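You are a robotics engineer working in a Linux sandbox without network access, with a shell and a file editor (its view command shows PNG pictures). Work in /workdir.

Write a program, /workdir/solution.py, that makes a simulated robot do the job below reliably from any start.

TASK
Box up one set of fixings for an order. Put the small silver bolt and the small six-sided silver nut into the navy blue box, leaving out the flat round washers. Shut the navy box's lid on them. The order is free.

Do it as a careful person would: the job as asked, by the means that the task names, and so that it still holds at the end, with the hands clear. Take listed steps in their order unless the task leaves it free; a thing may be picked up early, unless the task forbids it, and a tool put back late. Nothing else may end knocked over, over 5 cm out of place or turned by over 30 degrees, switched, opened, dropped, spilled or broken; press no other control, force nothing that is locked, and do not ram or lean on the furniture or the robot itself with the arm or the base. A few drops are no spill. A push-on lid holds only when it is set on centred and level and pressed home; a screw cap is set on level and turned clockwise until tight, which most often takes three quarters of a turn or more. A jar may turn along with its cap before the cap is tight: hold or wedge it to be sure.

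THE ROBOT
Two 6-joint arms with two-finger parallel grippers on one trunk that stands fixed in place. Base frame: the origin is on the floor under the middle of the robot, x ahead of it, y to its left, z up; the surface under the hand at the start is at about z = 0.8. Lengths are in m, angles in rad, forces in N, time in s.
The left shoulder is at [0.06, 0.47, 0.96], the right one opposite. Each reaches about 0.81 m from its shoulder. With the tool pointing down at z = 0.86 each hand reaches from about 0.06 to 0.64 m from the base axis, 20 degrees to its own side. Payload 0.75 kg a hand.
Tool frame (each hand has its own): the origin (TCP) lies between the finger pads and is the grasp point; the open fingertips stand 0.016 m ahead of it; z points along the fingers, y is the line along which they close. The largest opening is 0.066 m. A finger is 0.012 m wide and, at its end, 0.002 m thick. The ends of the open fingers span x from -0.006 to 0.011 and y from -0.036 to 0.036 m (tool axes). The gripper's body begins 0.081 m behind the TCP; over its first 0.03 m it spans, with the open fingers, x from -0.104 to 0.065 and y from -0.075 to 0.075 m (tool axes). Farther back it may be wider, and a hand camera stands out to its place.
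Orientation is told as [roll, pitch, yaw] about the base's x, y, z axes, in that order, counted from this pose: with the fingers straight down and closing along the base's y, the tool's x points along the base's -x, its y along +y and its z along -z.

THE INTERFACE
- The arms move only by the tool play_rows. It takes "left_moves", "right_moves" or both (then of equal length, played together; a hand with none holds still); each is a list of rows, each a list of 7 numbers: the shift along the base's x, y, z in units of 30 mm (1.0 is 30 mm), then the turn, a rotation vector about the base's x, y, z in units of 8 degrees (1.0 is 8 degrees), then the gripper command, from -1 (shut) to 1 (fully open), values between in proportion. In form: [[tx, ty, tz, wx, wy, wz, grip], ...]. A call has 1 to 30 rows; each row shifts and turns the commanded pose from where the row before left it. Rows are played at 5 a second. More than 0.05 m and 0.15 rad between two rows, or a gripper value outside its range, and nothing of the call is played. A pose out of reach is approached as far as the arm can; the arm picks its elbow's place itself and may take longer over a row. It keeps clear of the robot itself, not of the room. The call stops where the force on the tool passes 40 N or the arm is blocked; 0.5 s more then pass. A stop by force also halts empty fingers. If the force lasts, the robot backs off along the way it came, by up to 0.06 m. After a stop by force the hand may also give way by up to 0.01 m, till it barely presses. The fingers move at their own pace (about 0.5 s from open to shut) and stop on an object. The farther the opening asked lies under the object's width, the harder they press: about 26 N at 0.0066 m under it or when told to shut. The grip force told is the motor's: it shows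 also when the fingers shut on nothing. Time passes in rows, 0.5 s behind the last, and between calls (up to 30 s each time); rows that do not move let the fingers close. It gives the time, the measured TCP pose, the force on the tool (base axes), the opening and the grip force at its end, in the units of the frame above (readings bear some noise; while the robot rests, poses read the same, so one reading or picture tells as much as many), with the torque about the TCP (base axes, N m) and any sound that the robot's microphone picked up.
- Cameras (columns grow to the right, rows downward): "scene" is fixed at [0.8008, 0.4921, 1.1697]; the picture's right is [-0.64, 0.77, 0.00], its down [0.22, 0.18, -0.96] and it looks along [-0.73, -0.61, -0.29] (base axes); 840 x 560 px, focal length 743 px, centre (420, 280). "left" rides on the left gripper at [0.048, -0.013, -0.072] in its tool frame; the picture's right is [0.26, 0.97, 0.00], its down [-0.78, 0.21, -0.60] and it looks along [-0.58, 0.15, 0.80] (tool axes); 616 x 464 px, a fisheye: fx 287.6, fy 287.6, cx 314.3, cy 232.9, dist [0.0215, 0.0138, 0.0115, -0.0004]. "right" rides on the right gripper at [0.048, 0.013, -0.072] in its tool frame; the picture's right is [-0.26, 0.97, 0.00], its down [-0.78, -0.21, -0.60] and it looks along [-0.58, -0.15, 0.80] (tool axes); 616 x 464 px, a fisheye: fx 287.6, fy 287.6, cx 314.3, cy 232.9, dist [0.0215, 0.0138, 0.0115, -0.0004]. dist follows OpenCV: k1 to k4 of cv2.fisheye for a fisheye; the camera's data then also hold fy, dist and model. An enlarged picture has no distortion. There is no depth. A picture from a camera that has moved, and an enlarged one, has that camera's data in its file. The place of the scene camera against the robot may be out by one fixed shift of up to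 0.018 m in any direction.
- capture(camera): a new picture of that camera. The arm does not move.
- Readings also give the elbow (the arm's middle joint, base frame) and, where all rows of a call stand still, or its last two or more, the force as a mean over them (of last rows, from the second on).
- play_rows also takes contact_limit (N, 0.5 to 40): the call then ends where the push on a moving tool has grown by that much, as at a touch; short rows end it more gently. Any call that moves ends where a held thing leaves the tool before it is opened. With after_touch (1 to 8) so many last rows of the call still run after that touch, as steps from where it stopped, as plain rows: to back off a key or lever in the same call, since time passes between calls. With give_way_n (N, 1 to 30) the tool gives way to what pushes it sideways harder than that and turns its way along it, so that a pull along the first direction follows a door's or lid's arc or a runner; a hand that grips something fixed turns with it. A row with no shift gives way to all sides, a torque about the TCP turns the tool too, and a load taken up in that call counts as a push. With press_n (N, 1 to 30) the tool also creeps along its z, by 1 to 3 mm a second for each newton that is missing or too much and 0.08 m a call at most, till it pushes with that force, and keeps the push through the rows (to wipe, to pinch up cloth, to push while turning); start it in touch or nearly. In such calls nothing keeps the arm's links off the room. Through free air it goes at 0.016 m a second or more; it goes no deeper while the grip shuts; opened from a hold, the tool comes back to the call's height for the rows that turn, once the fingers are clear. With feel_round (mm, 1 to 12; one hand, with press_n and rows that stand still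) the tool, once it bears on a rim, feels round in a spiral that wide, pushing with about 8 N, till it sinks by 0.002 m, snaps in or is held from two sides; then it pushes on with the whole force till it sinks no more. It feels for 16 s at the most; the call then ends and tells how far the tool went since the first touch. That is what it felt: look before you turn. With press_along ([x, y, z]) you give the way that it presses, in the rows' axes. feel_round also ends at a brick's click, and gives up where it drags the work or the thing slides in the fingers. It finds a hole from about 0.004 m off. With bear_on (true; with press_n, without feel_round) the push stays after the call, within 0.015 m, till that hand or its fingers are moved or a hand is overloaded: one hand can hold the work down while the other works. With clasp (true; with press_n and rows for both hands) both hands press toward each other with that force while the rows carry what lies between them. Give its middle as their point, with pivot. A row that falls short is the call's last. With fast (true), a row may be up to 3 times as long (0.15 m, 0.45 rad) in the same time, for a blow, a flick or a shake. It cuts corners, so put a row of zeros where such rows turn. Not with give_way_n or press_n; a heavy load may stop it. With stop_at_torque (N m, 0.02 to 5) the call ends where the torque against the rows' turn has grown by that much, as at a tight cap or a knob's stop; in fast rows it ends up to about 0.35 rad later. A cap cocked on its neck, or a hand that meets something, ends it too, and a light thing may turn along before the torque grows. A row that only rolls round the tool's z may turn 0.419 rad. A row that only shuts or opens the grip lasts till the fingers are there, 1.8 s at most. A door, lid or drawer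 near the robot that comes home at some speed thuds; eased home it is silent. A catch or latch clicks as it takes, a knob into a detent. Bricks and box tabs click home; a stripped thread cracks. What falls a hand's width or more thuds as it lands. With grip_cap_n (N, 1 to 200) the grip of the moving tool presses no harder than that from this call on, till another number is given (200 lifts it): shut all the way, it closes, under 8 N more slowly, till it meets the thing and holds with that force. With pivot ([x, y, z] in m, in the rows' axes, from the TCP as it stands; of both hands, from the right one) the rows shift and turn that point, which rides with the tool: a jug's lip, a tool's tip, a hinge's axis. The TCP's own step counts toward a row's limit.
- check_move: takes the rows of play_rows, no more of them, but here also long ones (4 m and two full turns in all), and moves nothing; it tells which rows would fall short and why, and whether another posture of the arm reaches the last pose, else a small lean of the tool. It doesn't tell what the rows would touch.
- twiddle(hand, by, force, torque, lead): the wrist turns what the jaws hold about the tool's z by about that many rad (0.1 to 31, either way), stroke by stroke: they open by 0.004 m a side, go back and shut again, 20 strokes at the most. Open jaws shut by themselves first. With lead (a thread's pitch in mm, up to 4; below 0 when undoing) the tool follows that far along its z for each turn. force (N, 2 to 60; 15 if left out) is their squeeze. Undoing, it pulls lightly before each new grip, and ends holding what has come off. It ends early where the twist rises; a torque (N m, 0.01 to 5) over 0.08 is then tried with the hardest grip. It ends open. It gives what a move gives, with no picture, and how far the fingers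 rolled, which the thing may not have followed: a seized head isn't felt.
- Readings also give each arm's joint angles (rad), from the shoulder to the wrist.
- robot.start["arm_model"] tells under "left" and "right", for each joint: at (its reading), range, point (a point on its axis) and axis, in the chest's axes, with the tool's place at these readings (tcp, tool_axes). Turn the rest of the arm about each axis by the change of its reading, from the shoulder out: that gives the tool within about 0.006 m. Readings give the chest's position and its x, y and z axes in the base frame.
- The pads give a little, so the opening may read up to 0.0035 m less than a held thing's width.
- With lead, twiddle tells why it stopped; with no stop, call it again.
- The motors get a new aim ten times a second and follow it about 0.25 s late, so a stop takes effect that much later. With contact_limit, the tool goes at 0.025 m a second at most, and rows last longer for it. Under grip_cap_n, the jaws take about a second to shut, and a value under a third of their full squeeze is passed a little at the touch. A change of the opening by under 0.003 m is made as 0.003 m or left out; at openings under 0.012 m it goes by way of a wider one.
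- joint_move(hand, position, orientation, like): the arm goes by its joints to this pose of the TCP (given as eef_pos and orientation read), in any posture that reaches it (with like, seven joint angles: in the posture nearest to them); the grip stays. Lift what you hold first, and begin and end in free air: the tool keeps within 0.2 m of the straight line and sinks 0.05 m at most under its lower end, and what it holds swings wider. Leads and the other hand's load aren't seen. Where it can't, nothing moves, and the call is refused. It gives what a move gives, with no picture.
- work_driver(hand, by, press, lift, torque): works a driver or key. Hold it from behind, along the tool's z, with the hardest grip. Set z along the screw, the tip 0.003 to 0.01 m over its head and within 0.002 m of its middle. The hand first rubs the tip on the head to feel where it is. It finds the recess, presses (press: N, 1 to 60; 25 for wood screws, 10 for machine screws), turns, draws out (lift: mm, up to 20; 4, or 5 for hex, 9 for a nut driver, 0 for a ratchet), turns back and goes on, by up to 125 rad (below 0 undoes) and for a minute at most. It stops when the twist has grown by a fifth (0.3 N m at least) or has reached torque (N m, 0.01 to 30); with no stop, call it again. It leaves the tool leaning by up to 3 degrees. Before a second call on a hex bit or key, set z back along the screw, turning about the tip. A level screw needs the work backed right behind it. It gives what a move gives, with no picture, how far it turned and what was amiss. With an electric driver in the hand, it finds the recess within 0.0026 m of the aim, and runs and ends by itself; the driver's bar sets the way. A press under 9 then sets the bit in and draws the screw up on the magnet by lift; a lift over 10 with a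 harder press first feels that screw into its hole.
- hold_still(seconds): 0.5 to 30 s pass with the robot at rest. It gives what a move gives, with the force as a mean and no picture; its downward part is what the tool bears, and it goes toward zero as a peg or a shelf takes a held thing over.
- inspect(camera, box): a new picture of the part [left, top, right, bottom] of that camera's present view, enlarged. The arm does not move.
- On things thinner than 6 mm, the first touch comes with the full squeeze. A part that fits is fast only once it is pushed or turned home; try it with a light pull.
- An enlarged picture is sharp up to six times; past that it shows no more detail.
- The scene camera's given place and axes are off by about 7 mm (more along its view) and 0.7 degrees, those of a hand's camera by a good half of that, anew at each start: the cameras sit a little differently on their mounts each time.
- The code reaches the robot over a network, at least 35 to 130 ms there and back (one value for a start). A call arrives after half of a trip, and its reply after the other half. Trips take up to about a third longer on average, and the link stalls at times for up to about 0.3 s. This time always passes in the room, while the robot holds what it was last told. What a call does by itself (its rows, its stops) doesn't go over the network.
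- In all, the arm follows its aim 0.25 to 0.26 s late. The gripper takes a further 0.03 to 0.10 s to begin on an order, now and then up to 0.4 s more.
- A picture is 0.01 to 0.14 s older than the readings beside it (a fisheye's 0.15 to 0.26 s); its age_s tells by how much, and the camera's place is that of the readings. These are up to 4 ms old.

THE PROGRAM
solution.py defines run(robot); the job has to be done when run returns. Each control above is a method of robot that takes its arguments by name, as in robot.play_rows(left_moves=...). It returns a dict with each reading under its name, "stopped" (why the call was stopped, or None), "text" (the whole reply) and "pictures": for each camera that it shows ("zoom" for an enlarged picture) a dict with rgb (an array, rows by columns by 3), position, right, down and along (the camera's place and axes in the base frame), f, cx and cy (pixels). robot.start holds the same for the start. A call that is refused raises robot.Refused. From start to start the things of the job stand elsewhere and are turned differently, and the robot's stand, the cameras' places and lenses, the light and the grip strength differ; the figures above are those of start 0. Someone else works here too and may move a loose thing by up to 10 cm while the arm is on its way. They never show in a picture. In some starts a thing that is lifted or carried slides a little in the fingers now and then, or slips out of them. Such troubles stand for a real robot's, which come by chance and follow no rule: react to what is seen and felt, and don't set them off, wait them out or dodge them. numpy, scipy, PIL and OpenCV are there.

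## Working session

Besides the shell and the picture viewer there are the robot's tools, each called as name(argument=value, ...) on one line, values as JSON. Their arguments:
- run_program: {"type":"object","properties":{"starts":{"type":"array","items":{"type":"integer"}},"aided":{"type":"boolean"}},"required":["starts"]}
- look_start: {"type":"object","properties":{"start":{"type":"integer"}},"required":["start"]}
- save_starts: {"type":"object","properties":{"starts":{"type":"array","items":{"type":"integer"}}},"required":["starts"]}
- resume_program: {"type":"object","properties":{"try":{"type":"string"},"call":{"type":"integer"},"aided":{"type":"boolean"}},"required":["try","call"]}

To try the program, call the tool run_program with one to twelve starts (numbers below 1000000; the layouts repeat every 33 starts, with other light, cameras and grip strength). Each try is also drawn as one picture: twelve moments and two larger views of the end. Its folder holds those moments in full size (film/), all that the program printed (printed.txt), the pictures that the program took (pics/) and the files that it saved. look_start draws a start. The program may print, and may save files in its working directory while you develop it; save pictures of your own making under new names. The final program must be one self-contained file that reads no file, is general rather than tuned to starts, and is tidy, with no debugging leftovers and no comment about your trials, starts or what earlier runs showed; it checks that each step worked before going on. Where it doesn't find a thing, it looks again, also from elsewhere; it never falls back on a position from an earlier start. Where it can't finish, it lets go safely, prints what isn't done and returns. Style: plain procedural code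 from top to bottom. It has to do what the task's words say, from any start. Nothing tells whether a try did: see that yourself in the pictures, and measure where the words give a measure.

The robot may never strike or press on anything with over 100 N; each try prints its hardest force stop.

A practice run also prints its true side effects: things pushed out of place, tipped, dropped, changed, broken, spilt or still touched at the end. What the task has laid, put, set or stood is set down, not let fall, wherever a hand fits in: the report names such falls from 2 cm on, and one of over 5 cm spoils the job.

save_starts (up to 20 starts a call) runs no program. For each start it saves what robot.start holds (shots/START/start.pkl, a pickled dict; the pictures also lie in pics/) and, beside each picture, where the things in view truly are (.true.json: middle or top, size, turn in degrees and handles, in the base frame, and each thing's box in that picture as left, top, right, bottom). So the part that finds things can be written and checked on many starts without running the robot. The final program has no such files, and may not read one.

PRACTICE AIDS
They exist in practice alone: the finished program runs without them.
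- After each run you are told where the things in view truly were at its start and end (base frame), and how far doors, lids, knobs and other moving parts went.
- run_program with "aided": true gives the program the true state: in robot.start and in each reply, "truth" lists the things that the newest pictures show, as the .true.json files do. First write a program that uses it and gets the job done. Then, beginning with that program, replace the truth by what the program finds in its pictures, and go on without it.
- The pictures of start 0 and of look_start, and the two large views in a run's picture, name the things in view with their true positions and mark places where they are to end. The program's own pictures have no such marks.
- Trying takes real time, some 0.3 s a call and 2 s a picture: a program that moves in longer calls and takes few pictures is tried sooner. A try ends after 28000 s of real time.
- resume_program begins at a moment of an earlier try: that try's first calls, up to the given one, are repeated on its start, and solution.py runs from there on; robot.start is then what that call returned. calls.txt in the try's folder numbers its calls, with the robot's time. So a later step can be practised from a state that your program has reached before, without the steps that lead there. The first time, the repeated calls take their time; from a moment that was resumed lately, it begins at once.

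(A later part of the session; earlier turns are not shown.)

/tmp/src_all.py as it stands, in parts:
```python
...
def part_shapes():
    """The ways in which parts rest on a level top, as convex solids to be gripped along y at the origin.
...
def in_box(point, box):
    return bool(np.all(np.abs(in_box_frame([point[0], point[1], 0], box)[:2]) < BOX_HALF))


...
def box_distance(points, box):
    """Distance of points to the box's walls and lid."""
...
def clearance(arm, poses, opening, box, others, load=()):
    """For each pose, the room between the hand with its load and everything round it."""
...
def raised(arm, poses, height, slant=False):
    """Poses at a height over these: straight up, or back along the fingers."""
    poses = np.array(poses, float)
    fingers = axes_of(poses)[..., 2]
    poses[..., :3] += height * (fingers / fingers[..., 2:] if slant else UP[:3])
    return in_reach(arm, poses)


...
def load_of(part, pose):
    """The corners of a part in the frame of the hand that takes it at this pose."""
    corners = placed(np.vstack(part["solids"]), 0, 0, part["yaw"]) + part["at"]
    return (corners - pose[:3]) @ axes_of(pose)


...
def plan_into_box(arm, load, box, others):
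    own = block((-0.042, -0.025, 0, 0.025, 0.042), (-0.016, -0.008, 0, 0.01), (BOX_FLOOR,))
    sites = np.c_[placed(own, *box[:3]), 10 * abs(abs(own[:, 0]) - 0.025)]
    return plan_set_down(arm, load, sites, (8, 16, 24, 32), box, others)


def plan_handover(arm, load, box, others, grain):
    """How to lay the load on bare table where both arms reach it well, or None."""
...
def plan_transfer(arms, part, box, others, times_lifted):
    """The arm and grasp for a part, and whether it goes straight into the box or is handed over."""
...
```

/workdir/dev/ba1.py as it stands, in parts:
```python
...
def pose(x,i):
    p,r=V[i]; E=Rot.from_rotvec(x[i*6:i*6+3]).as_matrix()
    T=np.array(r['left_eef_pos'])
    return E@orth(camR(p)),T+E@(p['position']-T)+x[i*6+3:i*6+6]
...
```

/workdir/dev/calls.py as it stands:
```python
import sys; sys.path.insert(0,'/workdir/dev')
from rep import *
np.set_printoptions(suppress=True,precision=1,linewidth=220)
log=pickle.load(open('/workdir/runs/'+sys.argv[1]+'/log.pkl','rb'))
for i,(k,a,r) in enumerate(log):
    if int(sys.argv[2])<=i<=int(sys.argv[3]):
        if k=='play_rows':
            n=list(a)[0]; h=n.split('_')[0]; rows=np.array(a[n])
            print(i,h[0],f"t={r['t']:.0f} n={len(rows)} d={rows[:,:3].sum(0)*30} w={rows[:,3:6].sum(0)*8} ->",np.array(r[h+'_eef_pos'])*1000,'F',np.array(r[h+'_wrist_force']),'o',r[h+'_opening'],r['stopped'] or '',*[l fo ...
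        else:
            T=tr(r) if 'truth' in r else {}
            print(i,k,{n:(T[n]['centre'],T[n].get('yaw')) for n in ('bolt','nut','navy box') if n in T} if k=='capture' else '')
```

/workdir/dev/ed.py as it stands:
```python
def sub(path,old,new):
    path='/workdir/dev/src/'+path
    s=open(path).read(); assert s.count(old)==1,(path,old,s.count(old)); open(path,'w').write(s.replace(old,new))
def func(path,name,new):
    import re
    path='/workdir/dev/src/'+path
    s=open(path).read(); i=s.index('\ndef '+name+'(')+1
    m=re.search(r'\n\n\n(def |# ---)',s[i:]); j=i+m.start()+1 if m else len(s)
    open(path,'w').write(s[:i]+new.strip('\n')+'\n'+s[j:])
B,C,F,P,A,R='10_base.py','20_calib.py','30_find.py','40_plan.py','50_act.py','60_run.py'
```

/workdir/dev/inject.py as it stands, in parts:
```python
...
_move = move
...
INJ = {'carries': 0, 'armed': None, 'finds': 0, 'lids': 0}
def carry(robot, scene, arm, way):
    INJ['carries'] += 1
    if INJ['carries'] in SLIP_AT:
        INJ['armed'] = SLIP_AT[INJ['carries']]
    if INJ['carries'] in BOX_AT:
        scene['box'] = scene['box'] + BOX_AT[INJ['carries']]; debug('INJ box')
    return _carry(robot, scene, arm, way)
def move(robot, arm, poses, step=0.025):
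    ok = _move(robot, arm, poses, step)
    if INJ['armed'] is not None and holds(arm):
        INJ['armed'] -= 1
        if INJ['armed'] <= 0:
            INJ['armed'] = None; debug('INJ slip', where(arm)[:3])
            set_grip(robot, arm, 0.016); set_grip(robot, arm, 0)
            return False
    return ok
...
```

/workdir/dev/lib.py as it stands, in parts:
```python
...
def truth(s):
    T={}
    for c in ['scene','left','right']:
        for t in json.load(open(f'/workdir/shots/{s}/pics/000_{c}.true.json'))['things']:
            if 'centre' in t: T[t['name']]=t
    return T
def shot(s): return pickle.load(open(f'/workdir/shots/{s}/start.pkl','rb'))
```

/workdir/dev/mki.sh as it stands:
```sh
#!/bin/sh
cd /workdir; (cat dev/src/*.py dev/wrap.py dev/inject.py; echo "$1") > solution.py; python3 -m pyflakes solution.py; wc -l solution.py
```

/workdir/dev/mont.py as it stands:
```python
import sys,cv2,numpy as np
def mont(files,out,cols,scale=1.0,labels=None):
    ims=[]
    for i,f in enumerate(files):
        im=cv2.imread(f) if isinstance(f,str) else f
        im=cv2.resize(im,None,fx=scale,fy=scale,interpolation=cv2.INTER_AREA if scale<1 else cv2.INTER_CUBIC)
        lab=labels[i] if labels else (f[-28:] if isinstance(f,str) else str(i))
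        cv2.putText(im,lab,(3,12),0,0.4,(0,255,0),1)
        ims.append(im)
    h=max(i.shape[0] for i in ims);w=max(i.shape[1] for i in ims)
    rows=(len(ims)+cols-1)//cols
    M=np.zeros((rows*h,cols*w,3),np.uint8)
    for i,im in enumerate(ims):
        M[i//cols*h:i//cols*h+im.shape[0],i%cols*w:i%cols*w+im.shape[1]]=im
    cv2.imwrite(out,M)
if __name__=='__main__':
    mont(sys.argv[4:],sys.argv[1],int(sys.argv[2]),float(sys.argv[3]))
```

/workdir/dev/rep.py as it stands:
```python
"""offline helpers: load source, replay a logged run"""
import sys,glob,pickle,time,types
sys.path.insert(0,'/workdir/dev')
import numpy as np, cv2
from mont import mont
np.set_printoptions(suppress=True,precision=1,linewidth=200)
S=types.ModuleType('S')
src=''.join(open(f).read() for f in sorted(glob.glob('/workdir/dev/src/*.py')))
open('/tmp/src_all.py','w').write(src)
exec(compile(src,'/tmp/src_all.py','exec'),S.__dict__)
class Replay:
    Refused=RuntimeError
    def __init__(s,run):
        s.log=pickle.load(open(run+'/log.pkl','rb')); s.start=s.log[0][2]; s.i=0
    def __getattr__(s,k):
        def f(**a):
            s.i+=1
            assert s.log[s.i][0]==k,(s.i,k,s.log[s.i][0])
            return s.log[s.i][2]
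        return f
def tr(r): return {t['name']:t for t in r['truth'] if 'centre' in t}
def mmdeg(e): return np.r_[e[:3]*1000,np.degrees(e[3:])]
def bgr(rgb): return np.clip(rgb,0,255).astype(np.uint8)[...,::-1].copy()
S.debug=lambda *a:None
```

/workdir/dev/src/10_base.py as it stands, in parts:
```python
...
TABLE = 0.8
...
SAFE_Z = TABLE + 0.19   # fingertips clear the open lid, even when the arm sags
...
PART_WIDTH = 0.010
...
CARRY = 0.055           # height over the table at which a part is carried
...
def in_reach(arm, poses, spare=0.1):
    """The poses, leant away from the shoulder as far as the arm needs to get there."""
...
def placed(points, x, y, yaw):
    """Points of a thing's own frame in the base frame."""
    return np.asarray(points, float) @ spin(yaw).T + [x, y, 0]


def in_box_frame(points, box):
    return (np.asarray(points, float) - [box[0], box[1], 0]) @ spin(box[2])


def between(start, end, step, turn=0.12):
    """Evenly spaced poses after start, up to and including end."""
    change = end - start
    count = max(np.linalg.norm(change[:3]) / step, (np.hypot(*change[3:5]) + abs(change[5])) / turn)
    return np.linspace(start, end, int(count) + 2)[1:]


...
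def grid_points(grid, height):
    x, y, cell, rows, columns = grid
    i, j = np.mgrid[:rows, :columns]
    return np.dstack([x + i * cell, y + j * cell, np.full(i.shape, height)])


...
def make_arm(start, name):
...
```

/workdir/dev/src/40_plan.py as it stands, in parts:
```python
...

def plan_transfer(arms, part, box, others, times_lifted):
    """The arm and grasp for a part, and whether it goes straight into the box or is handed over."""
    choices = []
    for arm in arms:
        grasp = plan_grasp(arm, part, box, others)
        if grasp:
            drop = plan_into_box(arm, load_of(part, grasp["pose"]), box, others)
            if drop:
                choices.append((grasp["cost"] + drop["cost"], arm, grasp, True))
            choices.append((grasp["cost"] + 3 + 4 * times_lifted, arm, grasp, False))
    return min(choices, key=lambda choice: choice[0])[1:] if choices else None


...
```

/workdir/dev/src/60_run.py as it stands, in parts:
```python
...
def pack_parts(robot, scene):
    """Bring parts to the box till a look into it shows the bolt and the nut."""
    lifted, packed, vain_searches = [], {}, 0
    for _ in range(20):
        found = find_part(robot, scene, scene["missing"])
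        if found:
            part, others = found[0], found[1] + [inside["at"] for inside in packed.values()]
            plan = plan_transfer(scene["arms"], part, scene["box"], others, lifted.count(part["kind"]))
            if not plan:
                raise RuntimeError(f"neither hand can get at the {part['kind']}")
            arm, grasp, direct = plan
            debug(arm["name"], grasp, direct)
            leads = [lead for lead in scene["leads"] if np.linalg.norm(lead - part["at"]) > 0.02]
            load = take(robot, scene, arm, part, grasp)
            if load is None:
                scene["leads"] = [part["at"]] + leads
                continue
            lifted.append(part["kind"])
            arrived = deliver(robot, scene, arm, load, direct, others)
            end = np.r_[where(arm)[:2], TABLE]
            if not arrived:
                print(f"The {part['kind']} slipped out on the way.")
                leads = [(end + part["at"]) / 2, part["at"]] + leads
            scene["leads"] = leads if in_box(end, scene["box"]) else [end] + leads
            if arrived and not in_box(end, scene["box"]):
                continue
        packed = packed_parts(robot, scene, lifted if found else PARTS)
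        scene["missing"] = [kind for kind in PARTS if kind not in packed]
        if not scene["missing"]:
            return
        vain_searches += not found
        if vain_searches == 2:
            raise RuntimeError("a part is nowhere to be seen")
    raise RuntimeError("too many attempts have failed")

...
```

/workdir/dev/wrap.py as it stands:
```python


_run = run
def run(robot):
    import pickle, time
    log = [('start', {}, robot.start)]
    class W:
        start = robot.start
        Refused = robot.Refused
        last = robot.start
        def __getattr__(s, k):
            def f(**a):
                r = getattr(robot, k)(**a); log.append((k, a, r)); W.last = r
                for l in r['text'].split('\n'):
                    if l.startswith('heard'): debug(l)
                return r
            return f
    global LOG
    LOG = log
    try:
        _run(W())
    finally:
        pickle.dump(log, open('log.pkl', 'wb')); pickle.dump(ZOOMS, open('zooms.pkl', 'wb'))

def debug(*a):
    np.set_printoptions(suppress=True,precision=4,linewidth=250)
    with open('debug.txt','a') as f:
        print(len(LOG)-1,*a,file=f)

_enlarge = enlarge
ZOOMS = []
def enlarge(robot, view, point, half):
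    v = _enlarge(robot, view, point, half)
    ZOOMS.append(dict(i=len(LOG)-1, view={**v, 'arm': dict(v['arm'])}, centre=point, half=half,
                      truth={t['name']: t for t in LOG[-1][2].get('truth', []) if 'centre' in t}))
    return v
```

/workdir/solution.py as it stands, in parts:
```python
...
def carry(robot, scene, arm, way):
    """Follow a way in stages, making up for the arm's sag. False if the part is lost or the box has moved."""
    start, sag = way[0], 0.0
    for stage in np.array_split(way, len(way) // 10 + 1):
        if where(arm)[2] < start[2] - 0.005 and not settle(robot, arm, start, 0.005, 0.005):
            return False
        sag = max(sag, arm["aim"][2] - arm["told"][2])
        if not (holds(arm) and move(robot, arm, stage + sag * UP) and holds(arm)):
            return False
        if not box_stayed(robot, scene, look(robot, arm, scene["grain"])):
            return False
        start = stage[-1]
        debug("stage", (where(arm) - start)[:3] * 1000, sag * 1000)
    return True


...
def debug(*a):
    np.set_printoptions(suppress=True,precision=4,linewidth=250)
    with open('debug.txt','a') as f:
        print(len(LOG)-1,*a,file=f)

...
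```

```bash
cd /workdir; python3 dev/summ.py 016 t | cut -c1-1500
```

```text
016_start44 16:box0.89/1.87 [n6:.93] <20 INJ part> | 20:L c0.0  23:BOXCHK(0.0,-0.00) [] [n6:.88] | 35:L c0.1  [n6:.89] [n6:.88] down(1,1,0.4) o9 drop c0.2 <59 INJ slip [0.334 0.039 0.872]> [] [] [] [n6:.92] | 83:L c0.5  [n6:.95] [n6:.94] down(0,-1,0.7) o9 drop c0.2 s(-8,4,6) s(-11,4,8) s(-7,3,22) set(-1,2,-1) [n6:.93] [b1:.76] | 137:L c0.1  [b1:.76] [b1:.58] down(-0,0,0.4) o4 drop c0.2 s(-6,3,19) <163 INJ slip [ 0.331 -0.022 0.872]> [n6:.93 b1:.78] lid(0,2,1 F19) 203:box0.77/0.00
     0:olt[400,90,804] 0:nut[345,96,802] 0:box[302,-57,818] 67:nut[372,35,802] 110:nut[343,17,861] 112:nut[323,-11,863] 114:nut[314,-34,877] 131:nut[320,-36,806] 162:olt[360,39,879] 171:olt[335,-24,809] 193:box[300,-59,818]
016_start45 16:box0.85/1.91 [n6:.93] <20 INJ part> | 20:L c0.2 relay [] [b1:.85] | 35:L c0.0 relay [b1:.82] [b1:.6] down(1,0,0.7) o4 drop c0.2 <58 INJ slip [0.343 0.125 0.86 ]> [] [] [] [b1:.87] | 82:L c0.0  [b1:.85] [b1:.66] down(-0,-0,0.5) o4 drop c5.4 s(-4,4,15) s(-3,4,14) s(-1,3,12) s(-2,2,14) set(-1,0,-1) [b1:.86] 133:BOXCHK(8.9,0.53) [n6:.93] | 134:L c0.0 relay [n6:.95] [n6:.95] down(-1,-0,1.4) o8 drop c0.2 s(-2,5,9) <160 INJ slip [0.237 0.074 0.868]> [b1:.88] 173:BOXCHK(6.0,0.77) [b1:.93] [b1:.87] [n6:.93] | 184:R c0.2  [n6:.83] [n6:.79] down(1,-1,1.1) o8 drop c0.2 s(-4,-2,3) s(-5,1,10) <217 heard: thud, thud> <218 heard: thud, thud> [b1:.86] 227:BOXCHK(6.4,0.77) [b1:.93] [b1:.86] 236:BOXCHK(6.0,0.82) [] [] [] 249:BOXCHK(6.4,0.80) [] [] 257:BOXCHK(7.6,0.54) [] [] [] [b1:.61] [b1:.61] [w1:.97] [w1:.97] 284:BOXCHK(7.2,0.70) 290:BOXCHK(7.6,0.55) [w1:.95] 301:BOXCHK(9.7,0.68) [b1:.64] [b1:.86] 325:BOXCHK(6.0,0.77) [b1:.93] [b1:.86] [] [] [] 347:BOXCHK(6.2,0.80) [] [] 355:BOXCHK(9.6,0.53) [] []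 [] [b1:.61] [b1:.61] [w1:.97] [w1:.97] 382:BOXCHK(7.4,0.70) 388:BOXCHK(9.7,0.52) [w1:.95] [b1:.64] [b1:.86] 423:BOXCHK(6.4,0.76) [b1:.93] [b1:.87]
     0:olt[400,140,804] 0:nut[414,62,802] 0:box[374,-91,818] 66:olt[336,130,805] 107:olt[339,104,920] 109:olt[364,31,919] 111:olt[391,-41,917] 113:olt[399,-68,873] 128:olt[397,-67,809] 128:box[372,-87,818] 159:nut[313,74,866] 168:nut[227,84,802] 214:nut[223,65,947] 216:nut[269,6,955] 222:nut[230,713,5]
016_start46 16:box0.82/1.90 [n6:.91] <20 INJ part> | 20:L c0.0  [] [n6:.86] | 35:L c0.0  [n6:.91] [n6:.92] down(0,1,-0.5) o9 drop c1.2 <59 INJ slip [0.355 0.118 0.882]> [] [] [] [n6:.92] | 83:L c0.0  [n6:.92] [n6:.91] down(-0,-0,-0.4) o9 drop c1.2 s(-5,1,20) s(-4,2,19) s(-4,3,18) set(-0,0,-1) [n6:.92] [b1:.87] | 134:L c0.1  [b1:.84] [b1:.62] down(-0,0,-0.1) o4 drop c1.5 s(-3,5,23) <159 INJ slip [ 0.394 -0.021 0.888]> [n6:.92 b1:.7] lid(2,3,1 F17) 199:box0.86/0.00
     0:olt[400,90,804] 0:nut[338,172,802] 0:box[382,-49,818] 108:nut[350,75,891] 110:nut[374,13,891] 112:nut[387,-22,874] 128:nut[392,-25,806] 158:olt[391,46,897] 167:olt[418,9,808] 189:box[384,-49,818]
016_start47 16:box0.92/1.88 [n6:.91] <20 INJ part> | 20:R c0.1  [] [n6:.9] | 36:R c0.0  [n6:.93] [n6:.94] down(-0,0,1.6) o8 drop c0.2 <60 INJ slip [ 0.294 -0.086 0.861]> [n6:.93] [n1:.5 n6:.92 b1:.46] [n6:.93] [n6:.92] | 82:R c3.3  [n6:.95] [n6:.92] down(-0,0,1.3) o9 drop c0.2 s(-3,-3,3) s(-7,-7,1) set(1,0,-1) [n6:.91] [] [] [b1:.8] | 142:R c0.9  [b1:.8] [b1:.62] down(0,1,1.0) o4 drop c0.2 s(-5,-3,7) <172 INJ slip [ 0.346 -0.068 0.882]> [n6:.9] [n1:.48 b1:.48 n6:.92] [n6:.91] [b1:.9] | 195:R c-5.0  [b1:.75] <213 settle short [-0.352 -0.024 3.501] [0.198 0.091 0.029]> [b1:.66] down(-1,-1,1.1) o4 drop c0.2 s(-3,-3,12) s(-3,-4,18) set(-1,0,-2) [b1:.89 n6:.9] lid(-1,1,1 F19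) 279:box0.90/0.00
     0:olt[400,40,804] 0:nut[263,-30,802] 0:box[312,-145,818] 67:nut[277,-99,802] 107:nut[298,-119,858] 109:nut[324,-133,856] 128:nut[330,-125,806] 171:olt[374,-6,880] 179:olt[370,-19,805] 228:olt[327,-106,871] 230:olt[299,-176,878] 248:olt[302,-173,808] 269:box[312,-147,818]
```

```bash
cd /workdir; python3 dev/calls.py 016_start45 198 220 | cut -c1-220; sed -n '/^184/,/^218/p' runs/016_start45/debug.txt | cut -c1-220; cat dev/pics.py; python3 dev/pics.py 2 616 016_start45:214,216
```

```text
198 r t=293 n=2 d=[-0.  -1.4  2.2] w=[-0.2  0.1 -0.1] -> [223.7  90.5 824.3] F [-1.  -1.  -1.2] o 0.0259 
199 capture {'bolt': ([0.397, -0.067, 0.809], -76.0), 'nut': ([0.227, 0.084, 0.802], -78.0), 'navy box': ([0.372, -0.087, 0.818], 70.0)}
200 inspect 
201 r t=295 n=3 d=[-0.2  0.2 -4.1] w=[ 0.1 -0.1  0. ] -> [224.3  91.7 824.4] F [ 3.9 11.7  3.5] o 0.0259 
202 r t=296 n=3 d=[-0.6 -0.4 -4.3] w=[-0.2  0.   0. ] -> [224.2  91.2 821.3] F [ 3.4 11.2  3.1] o 0.0259 
203 r t=297 n=2 d=[-0.5 -0.1 -2.8] w=[-0.3  0.1  0.1] -> [225.   90.4 820.5] F [ -3.2 -11.7   2.4] o 0.0259 
204 r t=298 n=2 d=[-1.   0.4 -2.4] w=[-0.2  0.2  0.1] -> [224.1  89.3 817.3] F [ -6.3 -21.1   2.6] o 0.0259 
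205 r t=299 n=2 d=[ 0.  0. -2.] w=[0. 0. 0.] -> [224.   89.3 817. ] F [ -4.4 -15.7   3.3] o 0.0259 
206 r t=300 n=2 d=[ 0.  0. -2.] w=[0. 0. 0.] -> [224.   89.6 816.7] F [ -3.8 -12.9   6.6] o 0.0263 
207 r t=301 n=2 d=[ 0.  0. -2.] w=[0. 0. 0.] -> [224.1  89.9 816.8] F [ -1.6 -10.5   9.1] o 0.0263 
208 r t=302 n=2 d=[0.  0.  5.5] w=[0. 0. 0.] -> [224.   90.  816.8] F [-2.4 -9.5  2.8] o 0.0263 
209 r t=303 n=4 d=[0. 0. 0.] w=[0. 0. 0.] -> [223.6  90.1 816.5] F [-2.7 -9.8  1.5] o 0.0089 
210 r t=305 n=5 d=[-1.7 -4.7 29.8] w=[-0.4  1.1  0.1] -> [218.5  79.8 819.9] F [ 1.1  0.7 -8.5] o 0.0089 
211 r t=306 n=3 d=[ 0.   0.  23.5] w=[0. 0. 0.] -> [218.4  81.1 842.6] F [-0.6 -2.3 -9.2] o 0.0089 
212 r t=308 n=5 d=[-0.  -0.1 37.5] w=[ 0.2 -0.1 -0. ] -> [219.2  84.7 881. ] F [ 2.8  9.  -5.8] o 0.0089 
213 r t=310 n=11 d=[ -0.1 -16.6  79.1] w=[-0.3  2.  -4.1] -> [220.6  72.3 963.2] F [-0.6 -1.5 -8.7] o 0.0089 
214 capture {'bolt': ([0.397, -0.067, 0.809], -76.0), 'nut': ([0.223, 0.065, 0.947], -79.0), 'navy box': ([0.372, -0.087, 0.818], 70.0)}
215 r t=314 n=11 d=[ 49.2 -60.9   0.3] w=[ -5.3   5.8 -38. ] -> [270.9  12.8 969.9] F [ 7.9 17.8  0. ] o 0.0089 
216 capture {'bolt': ([0.397, -0.067, 0.809], -76.0), 'nut': ([0.269, 0.006, 0.955], -117.0), 'navy box': ([0.372, -0.087, 0.818], 70.0)}
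217 r t=317 n=10 d=[ 51.5 -61.6  -0.6] w=[ -4.9   3.4 -37.7] -> [289.8  -9.2 970.6] F [ 6.3 11.7  4.3] o 0.0 stopped in row 4 (right hand): the held thing left the tool; the commanded pose is now the measured one heard: 
218 r t=318 n=5 d=[ 0.  0. 30.] w=[0. 0. 0.] -> [ 289.8   -9.5 1002.6] F [-13.1 -21.9  -9.9] o 0.0  heard: thud, thud
219 r t=319 n=2 d=[0.  0.  4.1] w=[0. 0. 0.] -> [ 289.9   -9.6 1006.4] F [-12.3 -22.4  -9.3] o 0.0 
220 r t=321 n=5 d=[ 85.1 -75.6   1.3] w=[-2.5 -7.   0.9] -> [376.  -81.  995.2] F [17.5 23.3  4.9] o 0.0659 
184 parts [('nut', 60, array([0.232 , 0.0836, 0.8   ]), np.float64(2.88), 0.93)]
184 right {'pose': array([0.2319, 0.0843, 0.8007, 0.1349, 0.0361, 1.8326]), 'opening': 0.026, 'slant': False, 'cost': np.float64(0.1685916367435013)} True
188 box check [0. 0.] [0. 0.] 0.0 0.0
193 parts [('nut', 60, array([0.2308, 0.0842, 0.8   ]), np.float64(2.71), 0.83)]
193 hand off [ 0.5654 -0.9277 39.0763]
200 parts [('nut', 60, array([0.2306, 0.084 , 0.8   ]), np.float64(2.68), 0.79)]
200 hand off [ 0.3502 -0.3958  8.272 ]
208 down [ 0.6787 -1.0227  1.0631]
209 opening 0.0089
211 drop {'pose': array([ 0.3755, -0.1162,  0.8117,  0.    ,  0.1396, -0.2344]), 'opening': 0.019, 'slant': False, 'cost': np.float64(0.16660212613521175)}
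214 box check [-3.  4.] [0. 0.] 5.0 0.6064559956500555
214 stage [-3.5495 -1.5282  2.6132] 26.656378916599333
216 box check [-2.  4.] [0. 0.] 4.5 0.7880591937404321
216 stage [-5.0708  0.8107  9.907 ] 26.656378916599333
217 heard: thud, thud
218 heard: thud, thud
import sys; sys.path.insert(0,'/workdir/dev')
from rep import *
ims=[]; cache={}
cols=int(sys.argv[1]); size=int(sys.argv[2])
for a in sys.argv[3:]:
    run,i=a.split(':')
    if run not in cache: cache[run]=pickle.load(open('/workdir/runs/'+run+'/log.pkl','rb'))
    for j in i.split(','):
        while not cache[run][int(j)][2]["pictures"]: j=str(int(j)+1)
        p=list(cache[run][int(j)][2]['pictures'].values())[0]
        im=bgr(p['rgb']); s=size/max(im.shape); im=cv2.resize(im,None,fx=s,fy=s,interpolation=cv2.INTER_AREA)
        o=np.zeros((size,size,3),np.uint8); o[:im.shape[0],:im.shape[1]]=im; cv2.putText(o,run[4:]+':'+j,(4,size-6),0,0.5,(0,255,0),1); ims.append(o)
while len(ims)%cols: ims.append(ims[0]*0)
cv2.imwrite('/tmp/o.png',np.vstack([np.hstack(ims[i:i+cols]) for i in range(0,len(ims),cols)]))
```

View /tmp/o.png

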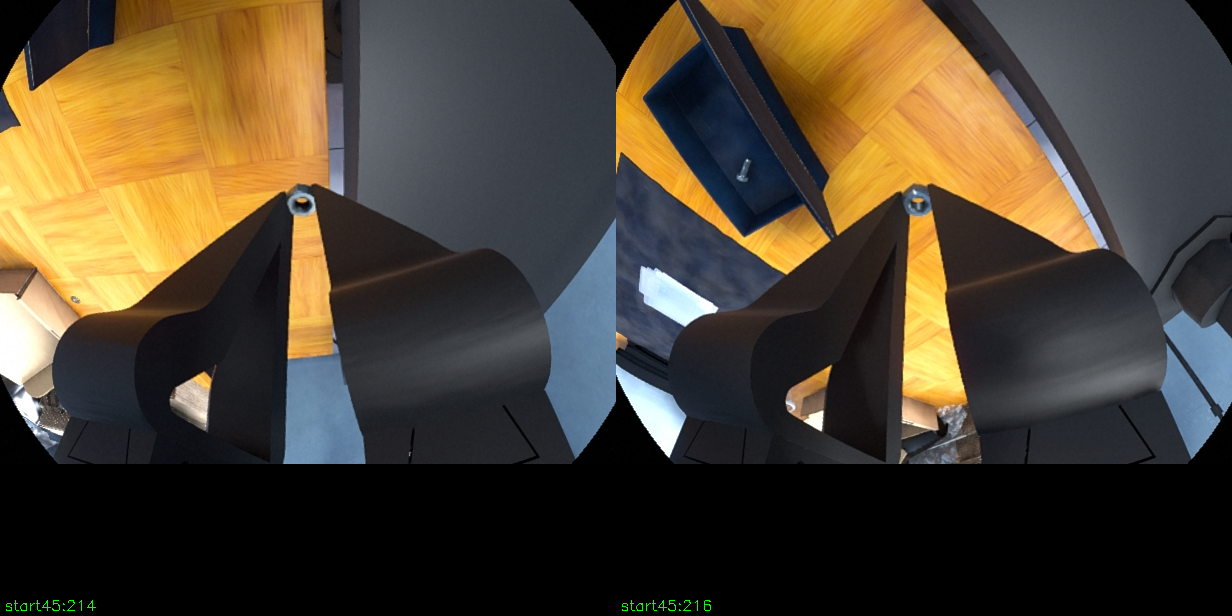

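```bash
cd /workdir/dev; cat t_plan.py; cat rep.py; cat lib.py | head -40
```

```text
from rep import *
from lib import truth,shot
for s in range(20):
    T=truth(s); st=shot(s); arms=[S.make_arm(st,n) for n in S.SIDE]
    box=np.array([*T['navy box']['centre'][:2],np.radians(T['navy box']['yaw']),np.radians(110)])
    parts={'bolt':dict(kind='bolt',at=np.r_[T['bolt']['centre'][:2],0.8],yaw=np.pi),'nut':dict(kind='nut',at=np.r_[T['nut']['centre'][:2],0.8],yaw=np.radians(T['nut']['yaw']))}
    others=[parts['nut']['at']]; out=''
    for k,p in parts.items():
        t=time.time(); arm,g,direct=S.plan_transfer(arms,p,box,others)
        if not arm: out+=f' {k} NONE'; continue
        L=S.load_of(p,g['pose']); d=S.plan_into_box(arm,L,box,others) if direct else None
        f=lambda g,l=(): 'c%.1f lean%2.0f yaw%4.0f room%3.0f'%(g['cost'],np.degrees(np.hypot(*g['pose'][3:5])),np.degrees(g['pose'][5]),1000*S.clearance(arm,g['pose'][None],g['opening'],box,others,l)[0]) if g else 'NO DROP'
        out+=f" | {k} {arm['name'][0]} {f(g)} > {f(d,[L])} {time.time()-t:.0f}s"
        others=[d['pose'][:3]] if d else []
    print(s,out)
"""offline helpers: load source, replay a logged run"""
import sys,glob,pickle,time,types
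sys.path.insert(0,'/workdir/dev')
import numpy as np, cv2
from mont import mont
np.set_printoptions(suppress=True,precision=1,linewidth=200)
S=types.ModuleType('S')
src=''.join(open(f).read() for f in sorted(glob.glob('/workdir/dev/src/*.py')))
open('/tmp/src_all.py','w').write(src)
exec(compile(src,'/tmp/src_all.py','exec'),S.__dict__)
class Replay:
    Refused=RuntimeError
    def __init__(s,run):
        s.log=pickle.load(open(run+'/log.pkl','rb')); s.start=s.log[0][2]; s.i=0
    def __getattr__(s,k):
        def f(**a):
            s.i+=1
            assert s.log[s.i][0]==k,(s.i,k,s.log[s.i][0])
            return s.log[s.i][2]
        return f
def tr(r): return {t['name']:t for t in r['truth'] if 'centre' in t}
def mmdeg(e): return np.r_[e[:3]*1000,np.degrees(e[3:])]
def bgr(rgb): return np.clip(rgb,0,255).astype(np.uint8)[...,::-1].copy()
S.debug=lambda *a:None
import numpy as np, cv2, pickle, json
from scipy.spatial.transform import Rotation as Rot
from scipy.optimize import least_squares
def camR(p): return np.stack([p['right'],p['down'],p['along']],1)
def orth(R):
    u,_,v=np.linalg.svd(R); return u@v
def proj(p,X):
    X=np.asarray(X,float)
    if p.get('model')=='fisheye':
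        r=np.hypot(X[...,0],X[...,1]); t=np.arctan2(r,X[...,2]); k=p['dist']
        td=t*(1+k[0]*t**2+k[1]*t**4+k[2]*t**6+k[3]*t**8); s=td/np.maximum(r,1e-9)
    else: s=1/np.maximum(X[...,2],1e-6)
    return np.stack([p['cx']+p['f']*X[...,0]*s,p['cy']+p.get('fy',p['f'])*X[...,1]*s],-1)
def rays(p,uv):
    uv=np.asarray(uv,float)
    x=(uv[...,0]-p['cx'])/p['f']; y=(uv[...,1]-p['cy'])/p.get('fy',p['f'])
    if p.get('model')=='fisheye':
        td=np.maximum(np.hypot(x,y),1e-9); t=np.linspace(0,1.6,1000);k=p['dist']
        t=np.interp(td,t*(1+k[0]*t**2+k[1]*t**4+k[2]*t**6+k[3]*t**8),t)
        return np.stack([x/td*np.sin(t),y/td*np.sin(t),np.cos(t)],-1)
    v=np.stack([x,y,np.ones_like(x)],-1); return v/np.linalg.norm(v,axis=-1,keepdims=True)
def hit(p,R,C,uv,z=0.8):
    d=rays(p,uv)@R.T; return C+d*((z-C[2])/d[...,2])[...,None]
def ortho(p,R,C,x0,x1,y0,y1,res,z=0.8,img=None):
    X,Y=np.meshgrid(np.arange(x0,x1,res),np.arange(y0,y1,res),indexing='ij')
    P=np.stack([X,Y,np.full_like(X,z)],-1)
    uv=proj(p,(P-C)@R).astype(np.float32)
    return cv2.remap(p['rgb'] if img is None else img,uv[...,0],uv[...,1],cv2.INTER_LINEAR),uv,P
def truth(s):
    T={}
    for c in ['scene','left','right']:
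        for t in json.load(open(f'/workdir/shots/{s}/pics/000_{c}.true.json'))['things']:
            if 'centre' in t: T[t['name']]=t
    return T
def shot(s): return pickle.load(open(f'/workdir/shots/{s}/start.pkl','rb'))
```

```bash
cd /workdir/dev; python3 - <<'E'
from ed import *
func(P,'plan_carry','''
def plan_carry(arm, start, end, box, others, load):
    """The poses along the lowest way from one pose to another that has room, straight or round the lid."""
    detours = [[]]
    for side in (-1, 1):
        bends = placed([[0.11 * side, 0.125, TABLE], [0.13 * side, 0.055, TABLE]], *box[:3])
        usable = (bends[:, 0] > min(start[0], 0.27)) & (np.linalg.norm(bends - arm["shoulder"], axis=1) < 0.66)
        detours += [bends[first:, :2] for first in (0, 1) if usable[first:].all()]
    routes = []
    for detour in detours:
        track = np.array([start[:2], *detour, end[:2]])
        gone = np.r_[0, np.cumsum(np.linalg.norm(np.diff(track, axis=0), axis=1) + 1e-6)]
        routes.append((gone[-1], np.c_[track, start[2:] + np.outer(gone / gone[-1], (end - start)[2:])]))
    routes.sort(key=lambda route: route[0])
    for height, (_, route) in [*itertools.product(np.arange(TABLE + CARRY, SAFE_Z, 0.015), routes), (SAFE_Z, routes[0])]:
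        corners = [start, *(raised(arm, pose, max(height - pose[2], 0)) for pose in route), end]
        way = in_reach(arm, np.vstack([between(a, b, 0.01, 0.08) for a, b in zip(corners, corners[1:])]))
        room = clearance(arm, way, PART_WIDTH, box, others, [load])
        if room.min() > min(0.014, room[0] - 0.002, room[-1] - 0.002):
            break
    return way
''')
E
cat > t_mc.py <<'E'
from rep import *
from lib import truth,shot
st=shot(0); arms=[S.make_arm(st,n) for n in S.SIDE]
shapes=S.part_shapes()
def layout(k):
    if k<20:
        T=truth(k)
        return np.array([*T['navy box']['centre'][:2],np.radians(T['navy box']['yaw']),np.radians(110)]),np.array(T['bolt']['centre'][:2]),np.array(T['nut']['centre'][:2]),np.radians(T['nut']['yaw'])
    r=np.random.default_rng(k)
    while True:
        bolt=np.array([r.choice([.4,.45],p=[.8,.2]),r.choice([.04,.09,.14])])
        box=np.array([r.uniform(.29,.41)+bolt[0]-.4,bolt[1]+r.uniform(-.29,-.1),r.uniform(-np.pi,np.pi),np.radians(110)])
        nut=bolt+[r.uniform(-.185,.08),r.uniform(-.15,.09)]
        d=lambda p: min(S.box_distance(np.array([[*p,z]]),box)[0] for z in (.81,.87,.925))
        if not S.in_box(nut,box) and not S.in_box(bolt,box) and d(nut)>MIN and d(bolt)>MIN and np.linalg.norm(nut-bolt)>.04: return box,bolt,nut,r.uniform(0,6)
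MIN=float(sys.argv[3]) if len(sys.argv)>3 else 0.025
for k in range(int(sys.argv[1]),int(sys.argv[2])):
    box,bolt,nut,ny=layout(k)
    g=S.grid_points(S.MAP,.8); w=((g[...,0]>bolt[0]-.192)&(g[...,0]<bolt[0]+.09)&~np.all(abs(S.in_box_frame(g,box)[...,:2])<S.BOX_HALF+.005,-1)).astype(np.float32)
    parts=sorted([{**shapes[0],'at':np.r_[bolt,.8],'yaw':np.pi},{**shapes[2],'at':np.r_[nut,.8],'yaw':ny}],key=lambda p:np.linalg.norm(p['at']))
    others=[parts[1]['at']]; out=''
    for p in parts:
        out+=' | %s d%.0f'%(p['kind'][0],1000*min(S.box_distance(np.array([[*p['at'][:2],z]]),box)[0] for z in (.81,.87,.925)))
        for n in range(3):
            plan=S.plan_transfer(arms,p,box,others,n)
            if not plan: out+=' NONE'; break
            arm,gr,direct=plan; L=S.load_of(p,gr['pose']); arm['told']=gr['pose']
            d=S.plan_into_box(arm,L,box,others) if direct else S.plan_handover(arm,L,box,others,(w,w))
            if not d: out+=' NODROP'; break
            way=S.plan_carry(arm,S.raised(arm,gr['pose'],S.CARRY,gr['slant']),S.raised(arm,d['pose'],.8+S.CARRY-d['pose'][2]),box,others,L)
            out+=' %s%.1f>%.1f h%.0f l%.0f'%(arm['name'][0].upper(),gr['cost'],d['cost'],(way[:,2].max()-.8)*1000,100*np.linalg.norm(np.diff(way[:,:3],axis=0),axis=1).sum())+('' if direct else ' relay')
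            if direct: others=[d['pose'][:3]]; break
            p={**p,'at':np.r_[d['pose'][:2],.8],'yaw':p['yaw']+d['pose'][5]-gr['pose'][5]}
    print(k,'box %.2f %.2f %4.0f'%(*box[:2],np.degrees(box[2])),out,flush=True)
E
time python3 t_mc.py 0 20
```

```text
0 box 0.37 -0.07   59  | n d206 L0.2>2.3 h85 l39 | b d123 L0.0>0.3 h70 l19 relay R0.5>0.2 h115 l42
1 box 0.36 -0.09   47  | b d89 L0.1>0.2 h70 l17 relay R0.0>0.3 h115 l39 | n d121 R1.8>0.3 h58 l23
2 box 0.38 -0.14  152  | n d59 R0.0>0.1 h55 l17 | b d165 L0.1>2.3 h55 l24
3 box 0.41 -0.06 -110  | n d96 R0.1>0.3 h56 l15 | b d66 L0.1>0.8 h55 l18
4 box 0.39 -0.12  122  | n d73 R0.0>0.1 h70 l20 | b d181 L0.0>1.8 h55 l27
5 box 0.39 -0.08  -82  | n d127 R0.1>0.2 h56 l20 | b d142 L0.0>1.3 h55 l24
6 box 0.30 -0.01  -18  | b d45 L1.5>0.1 h115 l39 | n d76 L0.6>0.2 h115 l30
7 box 0.29 -0.10   47  | n d42 R3.1>0.3 h85 l25 | b d140 R2.5>0.1 h100 l28
8 box 0.34 -0.02  104  | b d86 L0.0>0.2 h55 l15 | n d48 R0.5>0.1 h56 l9
9 box 0.36 -0.22  128  | b d175 R0.9>0.1 h70 l29 | n d111 R0.1>0.1 h55 l16
10 box 0.32 -0.09  158  | n d159 L0.0>0.3 h55 l23 | b d147 L0.1>0.5 h55 l20
11 box 0.30 -0.06 -113  | n d83 L0.1>0.2 h55 l14 | b d99 L0.1>0.2 h55 l20
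12 box 0.37 -0.09   70  | n d82 R2.5>0.2 h56 l19 | b d151 L0.0>0.3 h55 l17 relay R0.1>0.2 h100 l31
13 box 0.38 -0.05   84  | n d140 L0.0>1.0 h70 l23 | b d65 L0.1>1.4 h55 l17
14 box 0.31 -0.14 -129  | n d64 R0.0>0.2 h55 l14 | b d124 L0.1>0.9 h55 l18
15 box 0.32 -0.25  -98  | b d221 R0.9>0.2 h56 l33 | n d164 R0.2>0.2 h70 l25
16 box 0.32 -0.11  -79  | n d81 L0.1>0.6 h56 l17 | b d166 L0.0>1.3 h85 l35
17 box 0.39 -0.07    0  | n d52 R1.0>0.2 h145 l32 | b d132 L0.0>0.4 h55 l16 relay R0.4>0.2 h145 l37
18 box 0.37 -0.11  -85  | n d120 R0.5>0.2 h56 l20 | b d172 L0.0>1.3 h55 l28
19 box 0.38 -0.14  149  | n d27 R0.3>0.1 h56 l9 | b d192 L0.0>0.1 h55 l12 relay R0.2>0.1 h56 l17
real	0m28.520s
user	0m28.317s
sys	0m0.197s
```

```bash
cd /workdir; python3 - <<'E'
import pickle,sys
log=pickle.load(open('runs/016_start45/log.pkl','rb'))
for i in (215,217,218,219): print(i,[l for l in log[i][2]['text'].split('\n') if any(w in l for w in('heard','stopped','right_grip','right_open')) or l.startswith('t:')])
for i in range(218,226):
    print(i,log[i][0],[t for t in log[i][2].get('truth',[]) if t['name']=='nut'])
E
sed -n '216,220p' runs/016_start45/calls.txt | cut -c1-250
```

```text
215 ['t: 314.0', 'right_opening: 0.0089', 'right_gripper_force: 33.5']
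217 ['t: 316.6', 'right_opening: 0.0', 'right_gripper_force: 24.9', 'heard: thud, thud', 'stopped in row 4 (right hand): the held thing left the tool; the commanded pose is now the measured one']
218 ['t: 318.1', 'right_opening: 0.0', 'right_gripper_force: 25.0', 'heard: thud, thud']
219 ['t: 319.1', 'right_opening: 0.0', 'right_gripper_force: 25.5']
218 play_rows [{'name': 'nut', 'centre': [0.23, 0.712, 0.006], 'size': [0.012, 0.01, 0.005], 'yaw': -143.0, 'tilt': 76, 'foot_top_z': [-0.001, 0.013]}]
219 play_rows [{'name': 'nut', 'centre': [0.23, 0.713, 0.005], 'size': [0.012, 0.01, 0.005], 'yaw': -144.0, 'tilt': 90, 'foot_top_z': [0.0, 0.01]}]
220 play_rows [{'name': 'nut', 'centre': [0.23, 0.713, 0.005], 'size': [0.012, 0.01, 0.005], 'yaw': -144.0, 'tilt': 90, 'foot_top_z': [0.0, 0.01]}]
221 play_rows [{'name': 'nut', 'centre': [0.23, 0.713, 0.005], 'size': [0.012, 0.01, 0.005], 'yaw': -144.0, 'tilt': 90, 'foot_top_z': [0.0, 0.01]}]
222 capture [{'name': 'nut', 'centre': [0.23, 0.713, 0.005], 'size': [0.012, 0.01, 0.005], 'yaw': -144.0, 'tilt': 90, 'foot_top_z': [0.0, 0.01]}]
223 inspect [{'name': 'nut', 'centre': [0.23, 0.713, 0.005], 'size': [0.012, 0.01, 0.005], 'yaw': -144.0, 'tilt': 90, 'foot_top_z': [0.0, 0.01]}]
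224 play_rows [{'name': 'nut', 'centre': [0.23, 0.713, 0.005], 'size': [0.012, 0.01, 0.005], 'yaw': -144.0, 'tilt': 90, 'foot_top_z': [0.0, 0.01]}]
225 play_rows [{'name': 'nut', 'centre': [0.23, 0.713, 0.005], 'size': [0.012, 0.01, 0.005], 'yaw': -144.0, 'tilt': 90, 'foot_top_z': [0.0, 0.01]}]
216 314.0 s capture
217 316.6 s play_rows
218 318.1 s play_rows
219 319.1 s play_rows
220 320.6 s play_rows
```

```bash
cd /workdir/dev; python3 - <<'E'
from ed import *
func(P,'plan_carry','''
def plan_carry(arm, start, end, box, others, load):
    """The poses along a low, short way with room from one pose to another, straight or round the lid."""
    detours, choices = [[]], []
    for side in (-1, 1):
        bends = placed([[0.11 * side, 0.125, TABLE], [0.13 * side, 0.055, TABLE]], *box[:3])
        usable = (bends[:, 0] > min(start[0], 0.27)) & (np.linalg.norm(bends - arm["shoulder"], axis=1) < 0.66)
        detours += [bends[first:, :2] for first in (0, 1) if usable[first:].all()]
    for detour, height in itertools.product(detours, np.linspace(TABLE + CARRY, SAFE_Z, 10)):
        track = np.array([start[:2], *detour, end[:2]])
        gone = np.r_[0, np.cumsum(np.linalg.norm(np.diff(track, axis=0), axis=1) + 1e-6)]
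        route = np.c_[track, start[2:] + np.outer(gone / gone[-1], (end - start)[2:])]
        corners = [start, *(raised(arm, pose, max(height - pose[2], 0)) for pose in route), end]
        way = in_reach(arm, np.vstack([between(a, b, 0.01, 0.08) for a, b in zip(corners, corners[1:])]))
        room = clearance(arm, way, PART_WIDTH, box, others, [load])
        lacking = max(min(0.015, room[0] - 0.002, room[-1] - 0.002) - room.min(), 0)
        choices.append((height + 0.25 * gone[-1] + 30 * lacking, way))
    return min(choices, key=lambda choice: choice[0])[1]
''')
sub(P,'def plan_transfer(arms, part, box, others, times_lifted):','def plan_transfer(arms, part, box, others, handovers):')
sub(P,'4 * times_lifted','4 * handovers')
sub(R,'lifted, packed, vain_searches = [], {}, 0','lifted, handed, packed, vain_searches = [], [], {}, 0')
sub(R,'lifted.count(part["kind"])','handed.count(part["kind"])')
sub(R,'''            if arrived and not in_box(end, scene["box"]):
''','''            if arrived and not in_box(end, scene["box"]):
                handed.append(part["kind"])
''')
E
(python3 t_mc.py 0 100 > /tmp/mc1.txt & python3 t_mc.py 100 200 > /tmp/mc2.txt; wait); head -20 /tmp/mc1.txt | grep -E "h(8|9|1[0-9][0-9])"; echo; cat /tmp/mc1.txt /tmp/mc2.txt | grep -E "NONE|NODROP|[LR>]([4-9]|1[0-9])\.[0-9]|relay.*[^|]relay R|relay [LR][^|]*relay"
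```

```text
0 box 0.37 -0.07   59  | n d206 L0.2>2.3 h85 l39 | b d123 L0.0>0.3 h70 l19 relay R0.5>0.2 h145 l35
1 box 0.36 -0.09   47  | b d89 L0.1>0.2 h70 l17 relay R0.0>0.3 h115 l39 | n d121 R1.8>0.3 h58 l23
6 box 0.30 -0.01  -18  | b d45 L1.5>0.1 h115 l39 | n d76 L0.6>0.2 h115 l29
7 box 0.29 -0.10   47  | n d42 R3.1>0.3 h85 l25 | b d140 R2.5>0.1 h100 l28
12 box 0.37 -0.09   70  | n d82 R2.5>0.2 h56 l19 | b d151 L0.0>0.3 h55 l17 relay R0.1>0.2 h100 l31
16 box 0.32 -0.11  -79  | n d81 L0.1>0.6 h56 l17 | b d166 L0.0>1.3 h85 l35
17 box 0.39 -0.07    0  | n d52 R1.0>0.2 h145 l32 | b d132 L0.0>0.4 h55 l16 relay R0.4>0.2 h145 l37

24 box 0.36 -0.05   23  | n d153 L0.0>0.7 h55 l17 relay R1.2>0.3 h145 l33 | b d90 L0.5>0.7 h56 l16 relay R1.2>0.3 h160 l34
45 box 0.38 0.00    4  | b d54 L4.2>0.1 h160 l36 | n d93 L0.0>0.8 h115 l38
74 box 0.41 -0.05    5  | b d61 L3.5>0.3 h58 l13 relay R0.2>0.2 h100 l32 | n d53 L0.9>0.4 h57 l21 relay R0.4>0.2 h85 l25
112 box 0.39 -0.15 -152  | n d273 L0.0>0.2 h55 l15 relay R0.1>0.1 h56 l22 | b d213 L0.0>0.1 h55 l14 relay R0.2>0.1 h56 l15
120 box 0.37 -0.13   28  | n d43 L0.9>0.2 h57 l12 relay R0.1>0.3 h145 l33 | b d79 L0.5>0.3 h70 l17 relay R0.2>0.3 h145 l33
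135 box 0.40 0.04 -100  | n d135 L0.0>0.2 h55 l21 | b d26 L4.5>0.1 h57 l13
137 box 0.39 -0.13  -12  | n d74 L0.4>0.2 h56 l9 relay R0.1>0.2 h85 l32 | b d99 L0.5>0.3 h70 l17 relay R0.5>0.2 h85 l27
152 box 0.30 -0.10   15  | b d104 L0.1>0.4 h55 l14 relay R0.5>0.2 h100 l43 | n d177 L0.0>0.5 h55 l19 relay R0.3>0.3 h145 l33
183 box 0.42 -0.13   98  | b d194 L0.0>0.2 h55 l17 relay R0.2>0.1 h100 l30 | n d250 L0.0>0.2 h55 l22 relay R0.1>0.1 h85 l23
```

```bash
cd /workdir/dev; python3 - <<'E'
s=open('t_mc.py').read()
s=s.replace("    box,bolt,nut,ny=layout(k)\n","""    box,bolt,nut,ny=layout(k%20)
    r=np.random.default_rng(k)
    while True:
        b2,q=box.copy(),[bolt.copy(),nut.copy()]; a=r.uniform(0,6.283); sh=r.uniform(.04,.1)*np.array([np.cos(a),np.sin(a)]); w=(k//20)%3
        if w==2: b2[:2]+=sh; b2[2]+=r.uniform(-.4,.4)
        else: q[w]+=sh
        if all(not S.in_box(p,b2) and S.box_distance(np.array([[*p,.81]]),b2)[0]>.018 and p[0]>bolt[0]-.185 for p in q) and b2[0]>bolt[0]-.13 and np.linalg.norm(q[0]-q[1])>.025: break
    x0=bolt[0]; box,(bolt,nut)=b2,q
""").replace("g[...,0]>bolt[0]","g[...,0]>x0").replace("g[...,0]<bolt[0]","g[...,0]<x0").replace("' | %s d%.0f'%(p['kind'][0],","' | %s(%.2f,%.2f) d%.0f'%(p['kind'][0],*p['at'][:2],")
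open('t_mc2.py','w').write(s)
E
(python3 t_mc2.py 0 120 > /tmp/mc1.txt & python3 t_mc2.py 120 240 > /tmp/mc2.txt; wait); cat /tmp/mc1.txt /tmp/mc2.txt | grep -E "NONE|NODROP|[LR>]([4-9]|1[0-9])\.[0-9]|relay [LR][^|]*relay"
```

```text
6 box 0.30 -0.01  -18  | b(0.34,0.08) d14 L5.3>0.1 h160 l34 | n(0.47,0.06) d76 L0.6>0.2 h115 l29
77 box 0.39 -0.07    0  | n(0.30,0.06) d52 R1.0>0.2 h145 l32 | b(0.42,0.07) d61 L4.0>0.3 h58 l19 relay R0.8>0.2 h145 l37
87 box 0.29 -0.10   47  | n(0.23,0.01) d39 R4.6>0.3 h145 l32 | b(0.40,0.09) d140 R2.5>0.1 h100 l28
131 box 0.30 -0.06 -113  | b(0.35,0.03) d25 L5.0>0.1 h85 l12 | n(0.34,0.10) d83 L0.1>0.2 h55 l19
173 box 0.45 -0.02   74  | n(0.34,0.17) d110 L0.0>2.2 h85 l28 | b(0.40,0.09) d18 R4.9>0.2 h100 l46
181 box 0.36 -0.09   47  | b(0.42,0.02) d45 R5.3>0.3 h56 l10 | n(0.47,0.07) d121 R1.8>0.3 h58 l23
186 box 0.30 -0.01  -18  | b(0.33,0.07) d1 NONE | n(0.47,0.06) d76 L3.4>0.1 h115 l34
217 box 0.39 -0.07    0  | n(0.36,-0.01) d7 L4.0>0.3 h59 l9 relay R0.1>0.2 h145 l34 | b(0.40,0.14) d132 L0.0>0.4 h55 l16 relay R0.4>0.2 h145 l37
231 box 0.33 0.00  -97  | n(0.34,0.10) d19 L1.5>0.2 h70 l9 | b(0.40,0.09) d20 L4.0>0.2 h115 l32
233 box 0.44 -0.01   66  | n(0.34,0.17) d100 L0.0>2.1 h85 l29 | b(0.40,0.09) d-1 R5.2>0.2 h100 l43
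```

```bash
cd /workdir/dev; python3 - <<'E'
from ed import *
sub(A,'for stage in np.array_split(way, len(way) // 10 + 1):','for stage in (way[:1], *np.array_split(way, len(way) // 10 + 1)):')
s=open('inject.py').read()
s=s.replace("""    if INJ['carries'] in BOX_AT:
        scene['box'] = scene['box'] + BOX_AT[INJ['carries']]; debug('INJ box')
""","")
s=s.replace("    ok = _move(robot, arm, poses, step)\n","""    if step == 0.005 and LID_CUT:
        _move(robot, arm, poses[:LID_CUT.pop(0)], step); debug('INJ lid')
        return False
    ok = _move(robot, arm, poses, step)
""")
s+='''_deliver = deliver
def deliver(robot, scene, *a):
    INJ['lids'] += 1
    if INJ['lids'] in BOX_AT:
        scene['box'] = scene['box'] + BOX_AT[INJ['lids']]; debug('INJ box')
    return _deliver(robot, scene, *a)
'''
open('inject.py','w').write(s)
E
sed -i 's/python3 -m pyflakes solution.py;//' mki.sh; sh mki.sh "SLIP_AT={}; BOX_AT={1:[0.02,-0.09,0.2,0],2:[-0.025,0.015,0,0]}; PART_AT={}; LID_CUT=[9,8]"
```

```text
1298 solution.py
```

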